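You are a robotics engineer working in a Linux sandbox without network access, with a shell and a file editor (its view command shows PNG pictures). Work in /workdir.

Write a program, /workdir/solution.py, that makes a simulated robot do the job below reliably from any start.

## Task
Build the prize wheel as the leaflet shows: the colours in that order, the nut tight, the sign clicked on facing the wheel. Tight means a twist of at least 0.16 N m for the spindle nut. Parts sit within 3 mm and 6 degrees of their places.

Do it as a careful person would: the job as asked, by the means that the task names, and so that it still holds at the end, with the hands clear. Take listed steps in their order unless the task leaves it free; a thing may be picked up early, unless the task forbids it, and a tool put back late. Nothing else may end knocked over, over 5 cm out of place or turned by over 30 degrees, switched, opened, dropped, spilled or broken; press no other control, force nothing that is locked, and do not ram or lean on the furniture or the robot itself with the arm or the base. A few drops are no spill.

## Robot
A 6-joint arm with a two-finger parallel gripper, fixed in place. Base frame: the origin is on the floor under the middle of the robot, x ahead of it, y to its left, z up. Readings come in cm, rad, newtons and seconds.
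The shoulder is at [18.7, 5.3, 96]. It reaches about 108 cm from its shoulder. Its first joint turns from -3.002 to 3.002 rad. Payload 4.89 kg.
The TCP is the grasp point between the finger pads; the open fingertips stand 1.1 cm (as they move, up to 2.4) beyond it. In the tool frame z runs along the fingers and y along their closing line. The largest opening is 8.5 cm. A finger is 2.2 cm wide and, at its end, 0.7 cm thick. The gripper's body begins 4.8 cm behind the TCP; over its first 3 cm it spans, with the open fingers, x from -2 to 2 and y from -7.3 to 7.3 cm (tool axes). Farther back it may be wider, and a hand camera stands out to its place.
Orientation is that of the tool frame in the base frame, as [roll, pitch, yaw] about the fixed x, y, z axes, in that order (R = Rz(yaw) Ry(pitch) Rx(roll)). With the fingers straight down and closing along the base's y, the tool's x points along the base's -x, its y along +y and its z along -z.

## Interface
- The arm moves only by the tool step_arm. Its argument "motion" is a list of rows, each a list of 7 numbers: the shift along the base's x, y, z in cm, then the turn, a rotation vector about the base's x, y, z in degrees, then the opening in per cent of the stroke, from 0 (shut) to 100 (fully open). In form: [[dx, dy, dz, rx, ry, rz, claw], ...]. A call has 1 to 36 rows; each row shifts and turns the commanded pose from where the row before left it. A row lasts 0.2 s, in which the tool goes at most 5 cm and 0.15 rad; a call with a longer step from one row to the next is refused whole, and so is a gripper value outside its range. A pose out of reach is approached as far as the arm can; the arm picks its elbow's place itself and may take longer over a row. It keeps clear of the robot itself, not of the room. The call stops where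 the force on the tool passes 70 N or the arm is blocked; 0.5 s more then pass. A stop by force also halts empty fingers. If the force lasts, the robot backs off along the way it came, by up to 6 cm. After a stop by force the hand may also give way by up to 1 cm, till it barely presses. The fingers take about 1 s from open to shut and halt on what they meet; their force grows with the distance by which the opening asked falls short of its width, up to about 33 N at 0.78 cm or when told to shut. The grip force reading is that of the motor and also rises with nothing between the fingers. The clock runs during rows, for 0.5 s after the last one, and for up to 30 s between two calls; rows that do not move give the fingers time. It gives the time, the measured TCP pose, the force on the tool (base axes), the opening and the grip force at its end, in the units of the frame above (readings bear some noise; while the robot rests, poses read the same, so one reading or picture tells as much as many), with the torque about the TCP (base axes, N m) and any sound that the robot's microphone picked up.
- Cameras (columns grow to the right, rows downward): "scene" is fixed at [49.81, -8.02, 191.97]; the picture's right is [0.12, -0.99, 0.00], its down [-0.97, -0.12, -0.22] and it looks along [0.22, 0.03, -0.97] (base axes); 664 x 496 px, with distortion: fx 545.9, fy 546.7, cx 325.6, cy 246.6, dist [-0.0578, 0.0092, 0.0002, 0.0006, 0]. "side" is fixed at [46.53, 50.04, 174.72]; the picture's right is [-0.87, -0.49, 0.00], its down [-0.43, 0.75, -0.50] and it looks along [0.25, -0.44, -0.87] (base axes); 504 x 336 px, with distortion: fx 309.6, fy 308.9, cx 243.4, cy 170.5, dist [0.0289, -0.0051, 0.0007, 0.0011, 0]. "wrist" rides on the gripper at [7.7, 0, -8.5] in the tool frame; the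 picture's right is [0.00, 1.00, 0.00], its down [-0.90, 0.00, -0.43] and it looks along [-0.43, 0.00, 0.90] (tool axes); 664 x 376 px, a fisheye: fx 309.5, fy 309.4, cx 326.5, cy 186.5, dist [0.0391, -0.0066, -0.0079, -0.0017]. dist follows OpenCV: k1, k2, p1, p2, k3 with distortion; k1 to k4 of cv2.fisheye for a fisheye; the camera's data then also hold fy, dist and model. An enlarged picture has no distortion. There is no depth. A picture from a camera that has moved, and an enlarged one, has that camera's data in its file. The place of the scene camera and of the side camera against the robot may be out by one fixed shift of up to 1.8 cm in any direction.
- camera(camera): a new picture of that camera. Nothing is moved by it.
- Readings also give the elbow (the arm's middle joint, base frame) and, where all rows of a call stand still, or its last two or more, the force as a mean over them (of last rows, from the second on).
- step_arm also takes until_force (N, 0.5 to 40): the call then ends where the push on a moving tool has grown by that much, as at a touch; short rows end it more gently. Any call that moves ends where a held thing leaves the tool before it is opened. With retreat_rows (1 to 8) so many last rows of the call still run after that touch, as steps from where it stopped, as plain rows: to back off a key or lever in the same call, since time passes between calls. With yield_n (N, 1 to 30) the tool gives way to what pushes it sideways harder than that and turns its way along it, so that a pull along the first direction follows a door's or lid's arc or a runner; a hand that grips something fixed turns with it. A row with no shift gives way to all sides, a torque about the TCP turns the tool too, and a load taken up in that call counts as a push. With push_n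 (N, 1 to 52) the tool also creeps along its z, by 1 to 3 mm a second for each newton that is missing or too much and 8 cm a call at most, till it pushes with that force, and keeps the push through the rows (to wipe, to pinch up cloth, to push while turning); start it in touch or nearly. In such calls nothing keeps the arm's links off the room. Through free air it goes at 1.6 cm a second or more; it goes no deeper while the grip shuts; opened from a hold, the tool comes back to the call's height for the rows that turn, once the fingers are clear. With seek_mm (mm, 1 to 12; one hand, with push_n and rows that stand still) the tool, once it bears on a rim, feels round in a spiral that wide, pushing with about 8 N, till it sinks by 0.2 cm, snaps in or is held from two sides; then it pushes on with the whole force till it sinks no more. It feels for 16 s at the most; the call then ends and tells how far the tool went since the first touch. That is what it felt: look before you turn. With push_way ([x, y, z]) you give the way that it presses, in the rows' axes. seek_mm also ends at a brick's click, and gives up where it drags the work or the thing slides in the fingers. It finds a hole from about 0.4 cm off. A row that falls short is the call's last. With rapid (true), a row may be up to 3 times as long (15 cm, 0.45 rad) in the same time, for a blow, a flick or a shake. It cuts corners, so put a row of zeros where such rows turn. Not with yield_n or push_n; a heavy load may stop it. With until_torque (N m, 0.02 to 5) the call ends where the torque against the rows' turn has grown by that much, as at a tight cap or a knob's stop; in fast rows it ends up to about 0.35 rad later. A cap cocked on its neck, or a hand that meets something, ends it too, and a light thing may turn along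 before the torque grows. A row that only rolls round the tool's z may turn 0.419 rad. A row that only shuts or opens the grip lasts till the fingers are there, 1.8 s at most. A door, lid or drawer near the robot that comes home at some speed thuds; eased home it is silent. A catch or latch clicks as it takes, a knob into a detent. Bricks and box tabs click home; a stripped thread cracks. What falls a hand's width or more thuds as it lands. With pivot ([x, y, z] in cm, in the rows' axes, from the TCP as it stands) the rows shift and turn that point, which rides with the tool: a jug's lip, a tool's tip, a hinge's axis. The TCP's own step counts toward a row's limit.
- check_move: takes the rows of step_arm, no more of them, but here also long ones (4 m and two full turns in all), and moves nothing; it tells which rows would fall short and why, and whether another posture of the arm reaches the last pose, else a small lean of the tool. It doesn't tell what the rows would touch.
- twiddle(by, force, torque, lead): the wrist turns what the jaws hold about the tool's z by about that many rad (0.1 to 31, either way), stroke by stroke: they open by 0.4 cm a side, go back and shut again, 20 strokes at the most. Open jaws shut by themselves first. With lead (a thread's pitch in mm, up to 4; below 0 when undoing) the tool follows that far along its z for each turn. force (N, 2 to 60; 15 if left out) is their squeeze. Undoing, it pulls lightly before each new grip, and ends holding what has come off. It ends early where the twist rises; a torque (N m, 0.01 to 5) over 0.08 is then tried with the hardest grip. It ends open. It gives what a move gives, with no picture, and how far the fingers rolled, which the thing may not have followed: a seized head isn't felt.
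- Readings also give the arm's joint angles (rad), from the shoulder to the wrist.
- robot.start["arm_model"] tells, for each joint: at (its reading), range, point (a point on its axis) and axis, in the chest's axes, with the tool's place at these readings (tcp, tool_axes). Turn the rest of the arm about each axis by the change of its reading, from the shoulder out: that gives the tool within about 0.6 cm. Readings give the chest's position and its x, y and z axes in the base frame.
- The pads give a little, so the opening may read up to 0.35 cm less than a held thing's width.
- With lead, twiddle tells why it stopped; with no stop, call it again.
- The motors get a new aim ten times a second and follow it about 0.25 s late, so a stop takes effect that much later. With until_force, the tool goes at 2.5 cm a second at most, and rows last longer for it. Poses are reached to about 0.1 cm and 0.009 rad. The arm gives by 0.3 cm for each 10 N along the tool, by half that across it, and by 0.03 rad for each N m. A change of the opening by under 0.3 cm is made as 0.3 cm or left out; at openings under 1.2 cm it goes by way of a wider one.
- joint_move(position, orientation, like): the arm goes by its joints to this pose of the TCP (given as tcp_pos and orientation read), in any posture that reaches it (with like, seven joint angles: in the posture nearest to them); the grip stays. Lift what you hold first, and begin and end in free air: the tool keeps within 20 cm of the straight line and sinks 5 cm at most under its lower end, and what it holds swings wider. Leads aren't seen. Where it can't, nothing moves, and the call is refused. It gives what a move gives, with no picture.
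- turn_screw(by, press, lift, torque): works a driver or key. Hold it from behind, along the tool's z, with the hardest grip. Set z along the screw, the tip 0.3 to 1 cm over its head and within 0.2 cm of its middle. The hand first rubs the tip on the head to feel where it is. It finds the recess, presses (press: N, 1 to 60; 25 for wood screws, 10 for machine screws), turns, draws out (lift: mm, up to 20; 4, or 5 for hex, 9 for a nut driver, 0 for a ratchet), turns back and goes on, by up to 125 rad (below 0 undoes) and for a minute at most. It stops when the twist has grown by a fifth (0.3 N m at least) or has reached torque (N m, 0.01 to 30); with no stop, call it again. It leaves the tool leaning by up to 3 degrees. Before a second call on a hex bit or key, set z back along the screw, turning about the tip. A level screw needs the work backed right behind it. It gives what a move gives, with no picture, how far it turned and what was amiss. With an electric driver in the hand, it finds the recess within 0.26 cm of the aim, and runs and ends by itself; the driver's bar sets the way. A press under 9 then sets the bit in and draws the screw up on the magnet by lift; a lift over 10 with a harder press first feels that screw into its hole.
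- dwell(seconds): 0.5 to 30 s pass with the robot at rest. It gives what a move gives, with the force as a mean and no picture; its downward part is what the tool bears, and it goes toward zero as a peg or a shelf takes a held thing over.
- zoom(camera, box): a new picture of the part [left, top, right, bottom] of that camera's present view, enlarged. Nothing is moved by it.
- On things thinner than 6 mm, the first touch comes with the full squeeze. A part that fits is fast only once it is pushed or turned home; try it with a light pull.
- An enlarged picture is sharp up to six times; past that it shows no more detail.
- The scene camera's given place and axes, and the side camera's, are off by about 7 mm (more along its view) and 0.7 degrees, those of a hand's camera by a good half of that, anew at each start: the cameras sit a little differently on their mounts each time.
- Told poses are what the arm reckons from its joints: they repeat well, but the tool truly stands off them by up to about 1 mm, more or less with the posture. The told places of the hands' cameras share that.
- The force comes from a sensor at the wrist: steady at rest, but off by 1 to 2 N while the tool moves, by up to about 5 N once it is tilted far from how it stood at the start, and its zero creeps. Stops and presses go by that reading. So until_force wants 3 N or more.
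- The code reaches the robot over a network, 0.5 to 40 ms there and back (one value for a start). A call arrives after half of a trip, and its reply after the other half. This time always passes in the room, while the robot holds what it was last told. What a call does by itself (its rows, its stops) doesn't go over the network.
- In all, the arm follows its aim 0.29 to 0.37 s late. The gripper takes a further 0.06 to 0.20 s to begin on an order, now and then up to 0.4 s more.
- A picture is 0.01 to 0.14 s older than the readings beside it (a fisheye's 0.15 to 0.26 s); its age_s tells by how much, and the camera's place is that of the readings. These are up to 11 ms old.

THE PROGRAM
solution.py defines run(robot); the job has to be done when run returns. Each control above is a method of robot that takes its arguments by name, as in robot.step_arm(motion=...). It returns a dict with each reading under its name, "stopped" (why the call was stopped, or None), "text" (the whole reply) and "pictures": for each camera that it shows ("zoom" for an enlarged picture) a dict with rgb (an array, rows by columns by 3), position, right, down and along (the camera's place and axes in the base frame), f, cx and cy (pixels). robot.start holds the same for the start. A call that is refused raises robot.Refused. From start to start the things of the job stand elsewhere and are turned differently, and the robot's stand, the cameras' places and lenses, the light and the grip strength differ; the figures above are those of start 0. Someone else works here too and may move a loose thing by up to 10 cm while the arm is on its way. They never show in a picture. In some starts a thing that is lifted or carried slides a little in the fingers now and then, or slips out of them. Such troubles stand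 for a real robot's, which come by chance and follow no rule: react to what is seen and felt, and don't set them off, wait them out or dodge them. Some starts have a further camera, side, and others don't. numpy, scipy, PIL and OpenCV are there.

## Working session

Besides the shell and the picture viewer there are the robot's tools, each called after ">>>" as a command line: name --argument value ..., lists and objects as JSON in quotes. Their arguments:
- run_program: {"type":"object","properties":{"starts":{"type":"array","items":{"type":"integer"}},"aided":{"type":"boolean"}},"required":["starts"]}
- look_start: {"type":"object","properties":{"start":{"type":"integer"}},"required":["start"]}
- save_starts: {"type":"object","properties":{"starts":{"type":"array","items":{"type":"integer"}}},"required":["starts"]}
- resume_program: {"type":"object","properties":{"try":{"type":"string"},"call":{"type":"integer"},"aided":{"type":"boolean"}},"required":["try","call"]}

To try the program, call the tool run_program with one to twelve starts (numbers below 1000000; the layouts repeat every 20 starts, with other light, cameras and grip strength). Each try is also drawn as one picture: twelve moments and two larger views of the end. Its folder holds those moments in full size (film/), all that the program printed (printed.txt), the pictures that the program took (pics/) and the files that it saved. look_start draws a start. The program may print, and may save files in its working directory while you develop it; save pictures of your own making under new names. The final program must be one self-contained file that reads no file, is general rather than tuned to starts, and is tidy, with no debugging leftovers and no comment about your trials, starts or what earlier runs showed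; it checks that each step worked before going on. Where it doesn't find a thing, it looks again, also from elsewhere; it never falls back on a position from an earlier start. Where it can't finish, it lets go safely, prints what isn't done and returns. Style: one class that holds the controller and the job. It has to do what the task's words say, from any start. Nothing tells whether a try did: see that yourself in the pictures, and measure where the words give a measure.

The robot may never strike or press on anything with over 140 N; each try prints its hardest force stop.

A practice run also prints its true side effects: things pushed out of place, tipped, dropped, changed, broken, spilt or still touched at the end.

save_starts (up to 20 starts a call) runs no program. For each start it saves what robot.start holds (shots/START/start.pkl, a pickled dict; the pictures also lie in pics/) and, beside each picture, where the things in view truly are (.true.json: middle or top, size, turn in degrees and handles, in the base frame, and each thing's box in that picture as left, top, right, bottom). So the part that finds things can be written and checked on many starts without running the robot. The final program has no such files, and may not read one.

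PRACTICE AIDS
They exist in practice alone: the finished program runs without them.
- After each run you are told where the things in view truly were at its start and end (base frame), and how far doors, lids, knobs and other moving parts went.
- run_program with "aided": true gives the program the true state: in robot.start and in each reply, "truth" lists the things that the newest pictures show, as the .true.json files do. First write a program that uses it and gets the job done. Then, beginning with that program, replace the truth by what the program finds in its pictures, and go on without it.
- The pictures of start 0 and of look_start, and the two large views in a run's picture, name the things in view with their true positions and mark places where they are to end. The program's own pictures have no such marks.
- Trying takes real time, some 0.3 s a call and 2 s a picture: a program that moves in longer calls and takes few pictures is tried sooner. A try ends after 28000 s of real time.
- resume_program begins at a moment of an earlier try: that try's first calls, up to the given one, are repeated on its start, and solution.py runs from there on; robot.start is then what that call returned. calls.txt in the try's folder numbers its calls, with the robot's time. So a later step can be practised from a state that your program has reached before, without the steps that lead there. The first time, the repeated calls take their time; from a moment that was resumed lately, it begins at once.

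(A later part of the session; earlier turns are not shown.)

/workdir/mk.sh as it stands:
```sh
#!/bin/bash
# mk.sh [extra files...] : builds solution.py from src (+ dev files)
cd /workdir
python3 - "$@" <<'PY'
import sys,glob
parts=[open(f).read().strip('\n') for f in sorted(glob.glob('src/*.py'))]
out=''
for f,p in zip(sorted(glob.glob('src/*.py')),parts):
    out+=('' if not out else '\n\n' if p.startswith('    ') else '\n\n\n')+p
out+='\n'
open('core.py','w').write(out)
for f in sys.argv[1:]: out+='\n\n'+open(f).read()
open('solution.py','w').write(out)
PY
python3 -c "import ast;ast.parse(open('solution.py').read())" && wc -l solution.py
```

>>> run_program --starts '[24,25,208,31,33,40]' --aided true

```text
start 24: the program ran to its end; ended at 1022 s after 421 calls; force stops 0; side effects: none; picture: runs/050_start24/film.png
truly, at the start (base frame, cm): prize wheel foot middle [62.9, 1.9, 78.9], turned 1.0 degrees; bearing collar middle [46.4, 9.8, 75.8], turned -87.0 degrees; spinning wheel middle [58.3, 29.7, 77.4], turned -90.0 degrees; red prize wedge middle [54.7, -33.7, 77.3], turned -82.0 degrees; white prize wedge middle [67.8, -17.4, 77.1], turned 179.0 degrees; blue prize wedge middle [40.7, -11.6, 76.4], turned 49.0 degrees; yellow prize wedge middle [65.1, -38.8, 77.3], turned -87.0 degrees; green prize wedge middle [43.9, -51.5, 76.4], turned -84.0 degrees; pink prize wedge middle [64.7, -30.9, 77.3], turned -87.0 degrees; black prize wedge middle [54.2, -23.6, 77.3], turned -87.0 degrees; orange prize wedge middle [42.5, -25.8, 77.3], turned -2.0 degrees; hub cover middle [42.7, 42.1, 76.9], turned -56.0 degrees; pointer post middle [47.0, 21.4, 80.2], turned -90.0 degrees; pointer arrow middle [44.4, -38.4, 76.5], turned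 -120.0 degrees; spindle nut middle [50.1, -5.6, 75.7], turned 10.0 degrees; prize wheel sign middle [66.0, 43.8, 76.3], turned -179.0 degrees
truly, at the end (base frame, cm): prize wheel foot middle [62.9, 1.9, 78.9], turned 1.0 degrees; bearing collar middle [62.9, -1.0, 77.0], turned -99.0 degrees; spinning wheel middle [63.0, -1.0, 79.3], turned 0.0 degrees; red prize wedge middle [63.0, 4.7, 79.8], turned 0.0 degrees; white prize wedge middle [66.9, 3.0, 79.8], turned -44.0 degrees; blue prize wedge middle [68.7, -1.0, 79.8], turned -89.0 degrees; yellow prize wedge middle [67.0, -5.1, 79.8], turned -134.0 degrees; green prize wedge middle [63.1, -6.7, 79.8], turned -180.0 degrees; pink prize wedge middle [58.9, -5.1, 79.8], turned 135.0 degrees; black prize wedge middle [57.3, -1.1, 79.8], turned 90.0 degrees; orange prize wedge middle [58.9, 3.0, 79.8], turned 46.0 degrees; hub cover middle [62.9, -1.0, 80.4], turned -103.0 degrees; pointer post middle [62.7, 11.4, 80.5], turned -88.0 degrees; pointer arrow middle [62.7, 9.4, 82.8], turned 2.0 degrees; spindle nut middle [62.9, -1.0, 82.4], turned -30.0 degrees; prize wheel sign middle [62.7, 11.4, 86.4], turned 2.0 degrees
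Setback: the blue has been moved.
The prize wheel is built.

start 25: the program ran to its end; ended at 1278 s after 471 calls; force stops 0; side effects: none; picture: runs/050_start25/film.png
truly, at the start (base frame, cm): prize wheel foot middle [71.0, -4.8, 78.9], turned -177.0 degrees; bearing collar middle [56.3, 51.1, 75.8], turned -156.0 degrees; spinning wheel middle [68.3, 29.7, 77.4], turned -90.0 degrees; red prize wedge middle [65.1, -35.2, 77.3], turned -96.0 degrees; white prize wedge middle [75.2, -23.3, 77.3], turned -90.0 degrees; blue prize wedge middle [55.2, -31.2, 77.3], turned -90.0 degrees; yellow prize wedge middle [98.6, -26.6, 76.4], turned 79.0 degrees; green prize wedge middle [64.2, -50.6, 76.4], turned 34.0 degrees; pink prize wedge middle [88.2, -25.8, 76.4], turned -5.0 degrees; black prize wedge middle [55.1, -6.2, 76.4], turned 160.0 degrees; orange prize wedge middle [55.2, -23.3, 77.3], turned -90.0 degrees; hub cover middle [51.3, 31.1, 76.9], turned -178.0 degrees; pointer post middle [57.0, 21.4, 80.2], turned -90.0 degrees; pointer arrow middle [55.5, -39.1, 76.5], turned -90.0 degrees; spindle nut middle [49.3, 23.5, 75.9], turned 165.0 degrees; prize wheel sign middle [79.7, 13.8, 76.0], turned 164.0 degrees
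truly, at the end (base frame, cm): prize wheel foot middle [71.0, -4.8, 78.9], turned -177.0 degrees; bearing collar middle [70.8, -1.9, 77.0], turned 158.0 degrees; spinning wheel middle [70.8, -1.9, 79.3], turned -179.0 degrees; red prize wedge middle [70.9, -7.5, 79.8], turned -178.0 degrees; white prize wedge middle [66.9, -6.0, 79.8], turned 136.0 degrees; blue prize wedge middle [65.1, -2.0, 79.8], turned 91.0 degrees; yellow prize wedge middle [66.7, 2.1, 79.8], turned 46.0 degrees; green prize wedge middle [70.7, 3.7, 79.8], turned 1.0 degrees; pink prize wedge middle [74.8, 2.3, 79.8], turned -44.0 degrees; black prize wedge middle [76.6, -1.7, 79.8], turned -89.0 degrees; orange prize wedge middle [75.0, -5.8, 79.8], turned -134.0 degrees; hub cover middle [70.8, -1.9, 80.4], turned 149.0 degrees; pointer post middle [71.5, -14.3, 80.5], turned -87.0 degrees; pointer arrow middle [71.4, -12.3, 82.8], turned -177.0 degrees; spindle nut middle [70.9, -1.9, 82.4], turned -176.0 degrees; prize wheel sign middle [71.5, -14.3, 86.4], turned -176.0 degrees
The prize wheel is built.

start 208: the program ran to its end; ended at 986 s after 395 calls; force stops 0; side effects: none; picture: runs/050_start208/film.png
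truly, at the start (base frame, cm): prize wheel foot middle [70.1, -14.4, 78.9], turned -20.0 degrees; bearing collar middle [62.6, 35.2, 75.8], turned 27.0 degrees; spinning wheel middle [68.3, 14.7, 77.4], turned -90.0 degrees; red prize wedge middle [63.4, -51.5, 77.3], turned -13.0 degrees; white prize wedge middle [74.9, -34.1, 77.3], turned 164.0 degrees; blue prize wedge middle [53.4, -64.4, 76.4], turned -32.0 degrees; yellow prize wedge middle [75.2, -55.4, 77.3], turned -94.0 degrees; green prize wedge middle [53.1, -37.6, 77.3], turned -104.0 degrees; pink prize wedge middle [72.9, -45.6, 77.3], turned -89.0 degrees; black prize wedge middle [62.7, -37.9, 77.3], turned -89.0 degrees; orange prize wedge middle [51.3, -18.5, 76.4], turned -111.0 degrees; hub cover middle [52.0, 0.3, 76.0], turned 155.0 degrees; pointer post middle [57.0, 6.4, 80.2], turned -90.0 degrees; pointer arrow middle [51.5, -55.6, 76.5], turned 82.0 degrees; spindle nut middle [48.8, -6.7, 75.7], turned 141.0 degrees; prize wheel sign middle [86.7, 22.5, 76.0], turned -117.0 degrees
truly, at the end (base frame, cm): prize wheel foot middle [70.1, -14.4, 78.9], turned -20.0 degrees; bearing collar middle [69.1, -17.1, 77.0], turned -7.0 degrees; spinning wheel middle [69.1, -17.2, 79.3], turned -19.0 degrees; red prize wedge middle [70.9, -11.8, 79.8], turned -19.0 degrees; white prize wedge middle [74.2, -14.7, 79.8], turned -64.0 degrees; blue prize wedge middle [74.5, -19.0, 79.8], turned -109.0 degrees; yellow prize wedge middle [71.7, -22.3, 79.8], turned -153.0 degrees; green prize wedge middle [67.4, -22.5, 79.8], turned 161.0 degrees; pink prize wedge middle [64.1, -19.6, 79.8], turned 116.0 degrees; black prize wedge middle [63.8, -15.4, 79.8], turned 71.0 degrees; orange prize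 wedge middle [66.7, -12.1, 79.8], turned 26.0 degrees; hub cover middle [69.1, -17.2, 80.4], turned -155.0 degrees; pointer post middle [73.3, -5.4, 80.5], turned -110.0 degrees; pointer arrow middle [72.6, -7.3, 82.8], turned -20.0 degrees; spindle nut middle [69.1, -17.1, 82.4], turned 130.0 degrees; prize wheel sign middle [73.3, -5.5, 86.4], turned -20.0 degrees
The prize wheel is built.

start 31: the program ran to its end; ended at 1002 s after 411 calls; force stops 0; side effects: none; picture: runs/050_start31/film.png
truly, at the start (base frame, cm): prize wheel foot middle [75.9, -2.9, 78.9], turned -160.0 degrees; bearing collar middle [70.0, 47.6, 75.8], turned -143.0 degrees; spinning wheel middle [72.6, 24.8, 77.4], turned -90.0 degrees; red prize wedge middle [70.2, -36.2, 77.3], turned -90.0 degrees; white prize wedge middle [83.8, -24.2, 77.3], turned -145.0 degrees; blue prize wedge middle [60.2, -36.2, 77.3], turned -90.0 degrees; yellow prize wedge middle [81.4, -47.2, 77.3], turned 71.0 degrees; green prize wedge middle [67.8, -55.5, 76.4], turned 83.0 degrees; pink prize wedge middle [79.3, -34.4, 77.3], turned -2.0 degrees; black prize wedge middle [70.7, -24.2, 77.3], turned -94.0 degrees; orange prize wedge middle [56.2, -24.7, 77.3], turned -75.0 degrees; hub cover middle [54.2, 16.2, 76.7], turned 61.0 degrees; pointer post middle [61.3, 16.5, 80.2], turned -90.0 degrees; pointer arrow middle [56.9, -56.5, 75.6], turned 145.0 degrees; spindle nut middle [60.3, 3.1, 75.7], turned -74.0 degrees; prize wheel sign middle [93.0, 32.5, 76.0], turned -156.0 degrees
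truly, at the end (base frame, cm): prize wheel foot middle [75.9, -2.9, 78.9], turned -160.0 degrees; bearing collar middle [74.9, -0.2, 77.0], turned 173.0 degrees; spinning wheel middle [74.9, -0.1, 79.3], turned -161.0 degrees; red prize wedge middle [76.8, -5.5, 79.8], turned -161.0 degrees; white prize wedge middle [72.4, -5.3, 79.8], turned 154.0 degrees; blue prize wedge middle [69.6, -2.0, 79.8], turned 109.0 degrees; yellow prize wedge middle [69.8, 2.3, 79.8], turned 64.0 degrees; green prize wedge middle [73.1, 5.3, 79.8], turned 19.0 degrees; pink prize wedge middle [77.4, 5.0, 79.8], turned -26.0 degrees; black prize wedge middle [80.4, 1.7, 79.8], turned -71.0 degrees; orange prize wedge middle [80.1, -2.7, 79.8], turned -116.0 degrees; hub cover middle [74.9, -0.2, 80.4], turned 47.0 degrees; pointer post middle [79.2, -11.8, 80.5], turned -70.0 degrees; pointer arrow middle [78.5, -10.0, 82.8], turned -160.0 degrees; spindle nut middle [74.9, -0.2, 82.4], turned -100.0 degrees; prize wheel sign middle [79.2, -11.8, 86.4], turned -160.0 degrees
The prize wheel is built.

start 33: the program ran to its end; ended at 1092 s after 453 calls; force stops 0; side effects: none; picture: runs/050_start33/film.png
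truly, at the start (base frame, cm): prize wheel foot middle [72.7, 7.2, 78.9], turned -107.0 degrees; bearing collar middle [56.6, 51.4, 75.8], turned 158.0 degrees; spinning wheel middle [73.3, 34.7, 77.4], turned -90.0 degrees; red prize wedge middle [70.2, -26.2, 77.3], turned -90.0 degrees; white prize wedge middle [80.2, -18.3, 77.3], turned -90.0 degrees; blue prize wedge middle [71.5, -35.0, 77.3], turned -79.0 degrees; yellow prize wedge middle [81.7, -9.7, 76.4], turned -88.0 degrees; green prize wedge middle [63.8, -47.3, 76.4], turned -27.0 degrees; pink prize wedge middle [83.5, -29.2, 77.3], turned 103.0 degrees; black prize wedge middle [70.2, -18.3, 77.3], turned -90.0 degrees; orange prize wedge middle [57.0, -11.5, 76.8], turned 125.0 degrees; hub cover middle [55.1, 15.2, 76.0], turned 4.0 degrees; pointer post middle [62.0, 26.4, 80.2], turned -90.0 degrees; pointer arrow middle [55.4, -31.3, 76.5], turned -57.0 degrees; spindle nut middle [53.9, 34.3, 76.3], turned -96.0 degrees; prize wheel sign middle [90.0, 43.2, 76.0], turned -3.0 degrees
truly, at the end (base frame, cm): prize wheel foot middle [72.7, 7.2, 78.9], turned -107.0 degrees; bearing collar middle [70.0, 8.1, 77.0], turned 91.0 degrees; spinning wheel middle [70.0, 8.0, 79.3], turned -108.0 degrees; red prize wedge middle [75.4, 6.3, 79.8], turned -108.0 degrees; white prize wedge middle [72.5, 2.9, 79.8], turned -153.0 degrees; blue prize wedge middle [68.2, 2.7, 79.8], turned 162.0 degrees; yellow prize wedge middle [64.9, 5.5, 79.8], turned 117.0 degrees; green prize wedge middle [64.6, 9.9, 79.8], turned 72.0 degrees; pink prize wedge middle [67.4, 13.2, 79.8], turned 27.0 degrees; black prize wedge middle [71.8, 13.5, 79.8], turned -19.0 degrees; orange prize wedge middle [75.1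, 10.7, 79.8], turned -63.0 degrees; hub cover middle [70.0, 8.1, 80.4], turned 7.0 degrees; pointer post middle [81.9, 4.4, 80.5], turned -107.0 degrees; pointer arrow middle [80.0, 5.0, 82.8], turned -107.0 degrees; spindle nut middle [70.0, 8.1, 82.4], turned -160.0 degrees; prize wheel sign middle [81.8, 4.4, 86.4], turned -106.0 degrees
The prize wheel is built.

start 40: the program ran to its end; ended at 1110 s after 463 calls; force stops 0; side effects: none; picture: runs/050_start40/film.png
truly, at the start (base frame, cm): prize wheel foot middle [79.9, -1.4, 78.9], turned -88.0 degrees; bearing collar middle [59.4, 31.1, 76.3], turned -130.0 degrees; spinning wheel middle [78.3, 24.7, 77.4], turned -90.0 degrees; red prize wedge middle [75.0, -41.0, 77.3], turned -96.0 degrees; white prize wedge middle [86.4, -23.0, 77.1], turned -59.0 degrees; blue prize wedge middle [65.2, -36.2, 77.3], turned -90.0 degrees; yellow prize wedge middle [85.2, -44.1, 77.3], turned -90.0 degrees; green prize wedge middle [72.0, -54.7, 76.4], turned -111.0 degrees; pink prize wedge middle [85.2, -36.2, 77.3], turned -90.0 degrees; black prize wedge middle [75.1, -24.5, 77.3], turned -148.0 degrees; orange prize wedge middle [65.2, -28.3, 77.3], turned -90.0 degrees; hub cover middle [75.4, 47.1, 76.0], turned 43.0 degrees; pointer post middle [67.0, 16.4, 80.2], turned -90.0 degrees; pointer arrow middle [68.7, -15.5, 75.6], turned 98.0 degrees; spindle nut middle [61.1, 4.3, 75.7], turned -71.0 degrees; prize wheel sign middle [99.3, 35.2, 76.0], turned 123.0 degrees
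truly, at the end (base frame, cm): prize wheel foot middle [79.9, -1.4, 78.9], turned -88.0 degrees; bearing collar middle [77.0, -1.5, 77.0], turned 55.0 degrees; spinning wheel middle [77.0, -1.5, 79.3], turned -89.0 degrees; red prize wedge middle [82.7, -1.4, 79.8], turned -90.0 degrees; white prize wedge middle [81.0, -5.5, 79.8], turned -134.0 degrees; blue prize wedge middle [77.0, -7.2, 79.8], turned -179.0 degrees; yellow prize wedge middle [73.0, -5.5, 79.8], turned 135.0 degrees; green prize wedge middle [71.3, -1.5, 79.8], turned 91.0 degrees; pink prize wedge middle [72.9, 2.5, 79.8], turned 46.0 degrees; black prize wedge middle [76.9, 4.2, 79.8], turned 1.0 degrees; orange prize wedge middle [81.0, 2.6, 79.8], turned -44.0 degrees; hub cover middle [77.0, -1.5, 80.4], turned 13.0 degrees; pointer post middle [89.4, -1.1, 80.5], turned -88.0 degrees; pointer arrow middle [87.4, -1.1, 82.8], turned -88.0 degrees; spindle nut middle [77.0, -1.5, 82.4], turned -87.0 degrees; prize wheel sign middle [89.4, -1.1, 86.4], turned -89.0 degrees
Setback: the collar has slipped out of the fingers.
Setback: the cover has slipped out of the fingers.
The prize wheel is built.
```

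```bash
cd /workdir && ./lv.py runs/050_start* | head -60; ls runs/050_start40 | head -30; ls runs/050_start40/pics | head -30
```

```text
===== runs/050_start208
 white err [-12.11 -3.73 -0.16] tilt 2.4/0
 #111 recognise white False [ 62.79 -37.83 77.14] 2.5 err [-12.11 -3.73 -0.16] tilt 2.4/0
 #312 located post 0.82 [57. 6.4 79.9] err [ 0.03 0.02 -0.3 ] tilt 1.2/0 
*** The prize wheel is built.
steps {'sign': [350, 366, 386]}
===== runs/050_start24
 #101 load red [0.58 0.87] moved [ 0.04 -0. 0.01] [ 0.4 -0.1 -0.2] err [-0.06 -0.2 -0.16] tilt 0.7/1
 #114 located white 0.78 [ 67.8 -17.6 76.9] err [-0.02 -0.18 -0.23] tilt 11.2/11 
 #138 refit blue False [0.8 0.91 0.01] err [-6.46 -2.2 -0.13] tilt 0.3/0
*** Setback: the blue has been moved.
 #350 load arrow [0.75 0.94] moved [ 0.03 -0.08 -0.01] [ 0.8 -0.1 0.2] err [-0.02 -0.19 0.11] tilt 0.9/3
 #412 aim-tool [ 0.16 -0.04 0.06] [-0.05 0.07 0.05] 6
 #414 aim-tool [ 0.13 -0.08 0.02] [ 0.06 0.12 -0.07] 7
 #418 aim-tool [ 0.12 -0.06 0.09] [ 0.09 0.02 -0.11] 19
*** The prize wheel is built.
steps {'blue': [131, 139, 160], 'sign': [359, 375, 391, 411]}
===== runs/050_start25
 yellow err [-44.38 -8.38 0.82] tilt 36.6/0
 #154 recognise yellow False [ 54.22 -34.98 77.22] 2.5 err [-44.38 -8.38 0.82] tilt 36.6/0
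 #158 hunt yellow False err [-44.38 -8.38 0.82] tilt 36.6/0 29s
 #160 recognise yellow False [ 54.22 -34.98 77.22] 12 err [-44.38 -8.38 0.82] tilt 36.6/0
 #164 hunt yellow False err [-44.38 -8.38 0.82] tilt 36.6/0 23s
 #168 hunt yellow False err [-44.38 -8.38 0.82] tilt 36.6/0 25s
 #181 recognise yellow False [80.81 14.54 76.32] 3 err [-44.38 -8.38 0.82] tilt 36.6/0
 #183 recognise yellow False [79.6 14.82 76.32] 3 err [-44.38 -8.38 0.82] tilt 36.6/0
 #185 recognise yellow False [80.06 13.68 76.32] 3 err [-44.38 -8.38 0.82] tilt 36.6/0
 #187 recognise yellow False [67.03 -6. 80.01] 3 err [-44.38 -8.38 0.82] tilt 36.6/0
 #189 recognise yellow False [ 55.1 -23.2 77.21] 3 err [-44.38 -8.38 0.82] tilt 36.6/0
 #193 hunt yellow False err [-44.38 -8.38 0.82] tilt 36.6/0 23s
 #197 hunt yellow False err [-44.38 -8.38 0.82] tilt 36.6/0 26s
 #201 hunt yellow False err [-44.38 -8.38 0.82] tilt 36.6/0 23s
 #204 recognise yellow False [ 48. -60. 75.01] 13 err [-44.38 -8.38 0.82] tilt 36.6/0
 #206 recognise yellow False [ 48. -36. 75.01] 13 err [-44.38 -8.38 0.82] tilt 36.6/0
 #208 recognise yellow False [ 48. -12. 75.01] 13 err [-44.38 -8.38 0.82] tilt 36.6/0
 #210 recognise yellow False [48. 12. 75.01] 13 err [-44.38 -8.38 0.82] tilt 36.6/0
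 #212 recognise yellow False [48. 36. 75.01] 13 err [-44.38 -8.38 0.82] tilt 36.6/0
 #214 recognise yellow False [48. 60. 75.01] 13 err [-44.38 -8.38 0.82] tilt 36.6/0
 #217 recognise yellow False [ 72. -60. 75.01] 13 err [-44.38 -8.38 0.82] tilt 36.6/0
 #219 recognise yellow False [ 72. -36. 75.01] 13 err [-44.38 -8.38 0.82] tilt 36.6/0
 #221 recognise yellow False [ 72. -12. 75.01] 13 err [-44.38 -8.38 0.82] tilt 36.6/0
 #223 recognise yellow False [72. 12. 75.01] 13 err [-44.38 -8.38 0.82] tilt 36.6/0
 #225 recognise yellow False [72. 36. 75.01] 13 err [-44.38 -8.38 0.82] tilt 36.6/0
 #227 recognise yellow False [72. 60. 75.01] 13 err [-44.38 -8.38 0.82] tilt 36.6/0
 #230 recognise yellow False [ 96. -60. 75.01] 13 err [-44.38 -8.38 0.82] tilt 36.6/0
 #314 located black 0.85 [76.6 -1.8 79.5] err [-0. -0.07 -0.27] tilt 0.9/0 aside 0.16 above -0.21 turn 1.1
 seat black [0.79 0.87] before [ 0.17 -0.18 0.85] after [ 0.17 -0.18 0.85]
 #398 step push_n=12 seek_mm=3 [0.06, 0.05, -1.76] stopped in row 3: it s
 #462 aim-tool [ 0.13 -0.07 0.08] [-0.11 -0.07 0.01] 6
*** The prize wheel is built.
steps {'sign': [425, 441, 461]}
===== runs/050_start31
*** The prize wheel is built.
steps {'sign': [349, 365, 381, 401]}
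===== runs/050_start33
 #70 located collar 0.87 [70. 8.2 77. ] err [ 0.01 0.22 -0.04] tilt 0.5/0 aside 0.08 above 0.01 turn 0.5
 #106 pushed red False short 0.16
 #109 load red [0.66 0.8 ] moved [-0.05 -0.02 0.04] [-0.1 0. 0.4] err [-0.17 0.22 -0.16] tilt 0.4/1
 #110 track wheel True [0.93] moved [-0.03 -0.01 -0.01] [0. 0. 0.3] err [-0.03 0.19 -0.08] tilt 0.1/0
 #196 pushed green False short 0.34
calls.txt
d036_loc_foot.jpg
d052_loc_collar.jpg
d055_refit_collar.jpg
d064_hunt_collar.jpg
d066_rec_collar.jpg
d070_hunt_collar.jpg
d074_hunt_collar.jpg
d088_rec_collar.jpg
d090_loc_collar.jpg
d093_refit_collar.jpg
d098_load_collar.jpg
d099_track_foot.jpg
d107_loc_collar.jpg
d111_loc_wheel.jpg
d114_refit_wheel.jpg
d119_load_wheel.jpg
d120_track_foot.jpg
d128_loc_wheel.jpg
d132_loc_red.jpg
d135_refit_red.jpg
d140_load_red.jpg
d141_track_wheel.jpg
d149_loc_red.jpg
d149_track_wheel.jpg
d153_loc_white.jpg
d156_refit_white.jpg
d161_load_white.jpg
d162_track_wheel.jpg
d170_loc_white.jpg
000_scene.json
000_scene.png
000_side.json
000_side.png
000_wrist.json
000_wrist.png
002_zoom.json
002_zoom.png
003_zoom.json
003_zoom.png
004_zoom.json
004_zoom.png
005_zoom.json
005_zoom.png
006_zoom.json
006_zoom.png
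007_zoom.json
007_zoom.png
008_zoom.json
008_zoom.png
009_zoom.json
009_zoom.png
010_zoom.json
010_zoom.png
014_zoom.json
014_zoom.png
015_zoom.json
015_zoom.png
018_zoom.json
018_zoom.png
```

View /workdir/runs/050_start40/film.png

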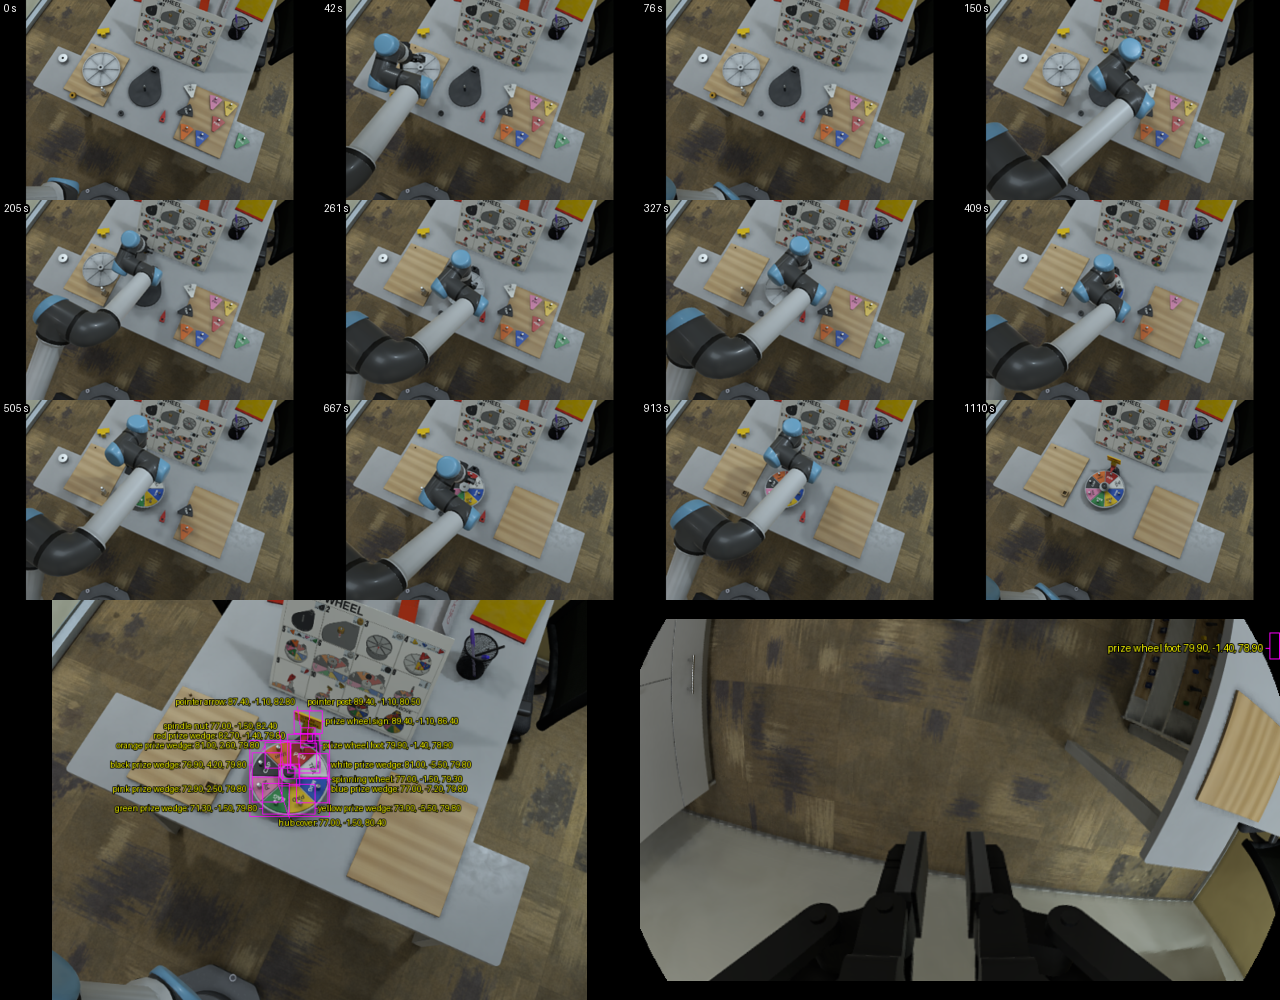

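```bash
cd /workdir && ./mk.sh && awk 'length>120' solution.py | wc -l && (python3 -m pyflakes solution.py 2>&1 | head); grep -n -i "truth\|open(\|pickle\|debug\|trial\|start [0-9]" solution.py; grep -n "#" solution.py | cut -c1-150; sed -n 1,45p src/30_vision.py
```

```text
1655 solution.py
0
python3.13: No module named pyflakes
18:# ---------------------------------------------------------------- poses and solids
192:# ---------------------------------------------------------------- the kit and the hand
194:# Each part's own frame stands as it does in the finished wheel: z up, y from the spindle to the post.
195:# rests: the turns in which a part can lie. period: the turn about z after which it looks the same.
196:# spots: points on its surface that show its colour. yaws: the headings to try, if not all.
197:# sure: the score from which it counts as seen, if not the usual one.
277:# Colours in the terms of tone(), then the spreads of hue and of lightness; metal mirrors what is near it.
355:# A grip with this price or more will do for carrying a part, but not for fitting it.
386:# The turns in which a part is put down between two grips, each stage one step farther from upright.
387:# A flat part is leaned on its edge so that it falls the right way up.
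396:# For each part: what carries it, its place there, how far it slides in, and the push (N) that takes it home.
403:# For each carrier: its freedom in a fit, and the turns from which fits start.
413:# ---------------------------------------------------------------- pictures
712:        self.aim = self.tool()      # the commanded tool pose
713:        self.claw = 100.0           # the commanded opening, in per cent
714:        self.table = 75.0           # a common table height, till the survey has measured it
715:        self.poses = {}             # where each thing was last seen
716:        self.seats = {}             # for each fitted part: its carrier, and its pose in the carrier's frame
717:        self.fixtures = []          # the solids of the post's holder and the sign's peg
718:        self.order = []             # the colours on the leaflet
719:        self.held = None            # the part in the fingers
720:        self.grasp = None           # the tool's pose in that part's frame
721:        self.width = 0.0            # that part's width between the pads
723:        self.fastened = set()       # the nut once it is tight, the sign once it has clicked
724:        self.unsure = False         # whether the part in work may have fallen
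738:    # ------------------------------------------------------------ where things are
760:    # ------------------------------------------------------------ the arm
793:            # Here the arm would meet the robot's own body.
924:    # ------------------------------------------------------------ the cameras
985:    # ------------------------------------------------------------ finding things
1039:            # On its side a round part shows little but straight edges, as many other things do.
1236:    # ------------------------------------------------------------ choosing a grip
1314:    # ------------------------------------------------------------ picking and placing
1400:    # ------------------------------------------------------------ fitting a part
1424:            # The foot's turn matters for the post alone and shows only at the socket: a new one has to fit better.
1512:    # ------------------------------------------------------------ the job
1546:            # A part that is down on the spindle shows where the foot is; the post shows how it is turned.
# ---------------------------------------------------------------- pictures

def make_view(picture, camera, white, balls=None):
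    """An enlarged picture with the camera's pose, the colour of the bare table and the hand in it."""
    return dict(image=cv2.GaussianBlur(picture['rgb'].astype(np.float32), (0, 0), 0.8), f=picture['f'],
                centre=np.array([picture['cx'], picture['cy']]), camera=camera, white=white, balls=balls)


def camera_pose(picture):
    pose = np.eye(4)
    axes = np.c_[picture['right'], picture['down'], picture['along']]
    pose[:3, :3], pose[:3, 3] = Rotation.from_matrix(axes).as_matrix(), picture['position']
    return pose


def project(view, points):
    local = (points - view['camera'][:3, 3]) @ view['camera'][:3, :3]
    return local[..., :2] / np.maximum(local[..., 2:], 0.1) * view['f'] + view['centre']


def inside(view, pixels, margin=3):
    return ((pixels > margin) & (pixels < np.array(view['image'].shape[1::-1]) - 1 - margin)).all(-1)


def sample(image, pixels):
    pixels = pixels.astype(np.float32)
    return cv2.remap(image, pixels[..., 0], pixels[..., 1], cv2.INTER_LINEAR, borderMode=cv2.BORDER_REPLICATE)


def seen_edges(shape, pose, view, others=(), whole=False):
    """Places and directions of the edge samples that the view should show."""
    eye, edges = view['camera'][:3, 3], shape['edges']
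    own_eye = apply(inverse(pose), eye)
    sight = own_eye - edges[:, :3]
    edges = edges[(sight * edges[:, 6:9]).sum(1) * (sight * edges[:, 9:]).sum(1) <= 0]
    edges = edges[~hidden(edges[:, :3], own_eye, shape['solids'])]
    points, directions = apply(pose, edges[:, :3]), edges[:, 3:6] @ pose[:3, :3].T
    if whole:
        return points, directions
    shown = inside(view, project(view, points)) & ~hidden(points, eye, others, view['balls'])
    return points[shown], directions[shown]


def steps_across(view, pixels, normals, reach):
    """Offsets and strengths (0 to 1) of the four clearest steps of colour on each line."""
```

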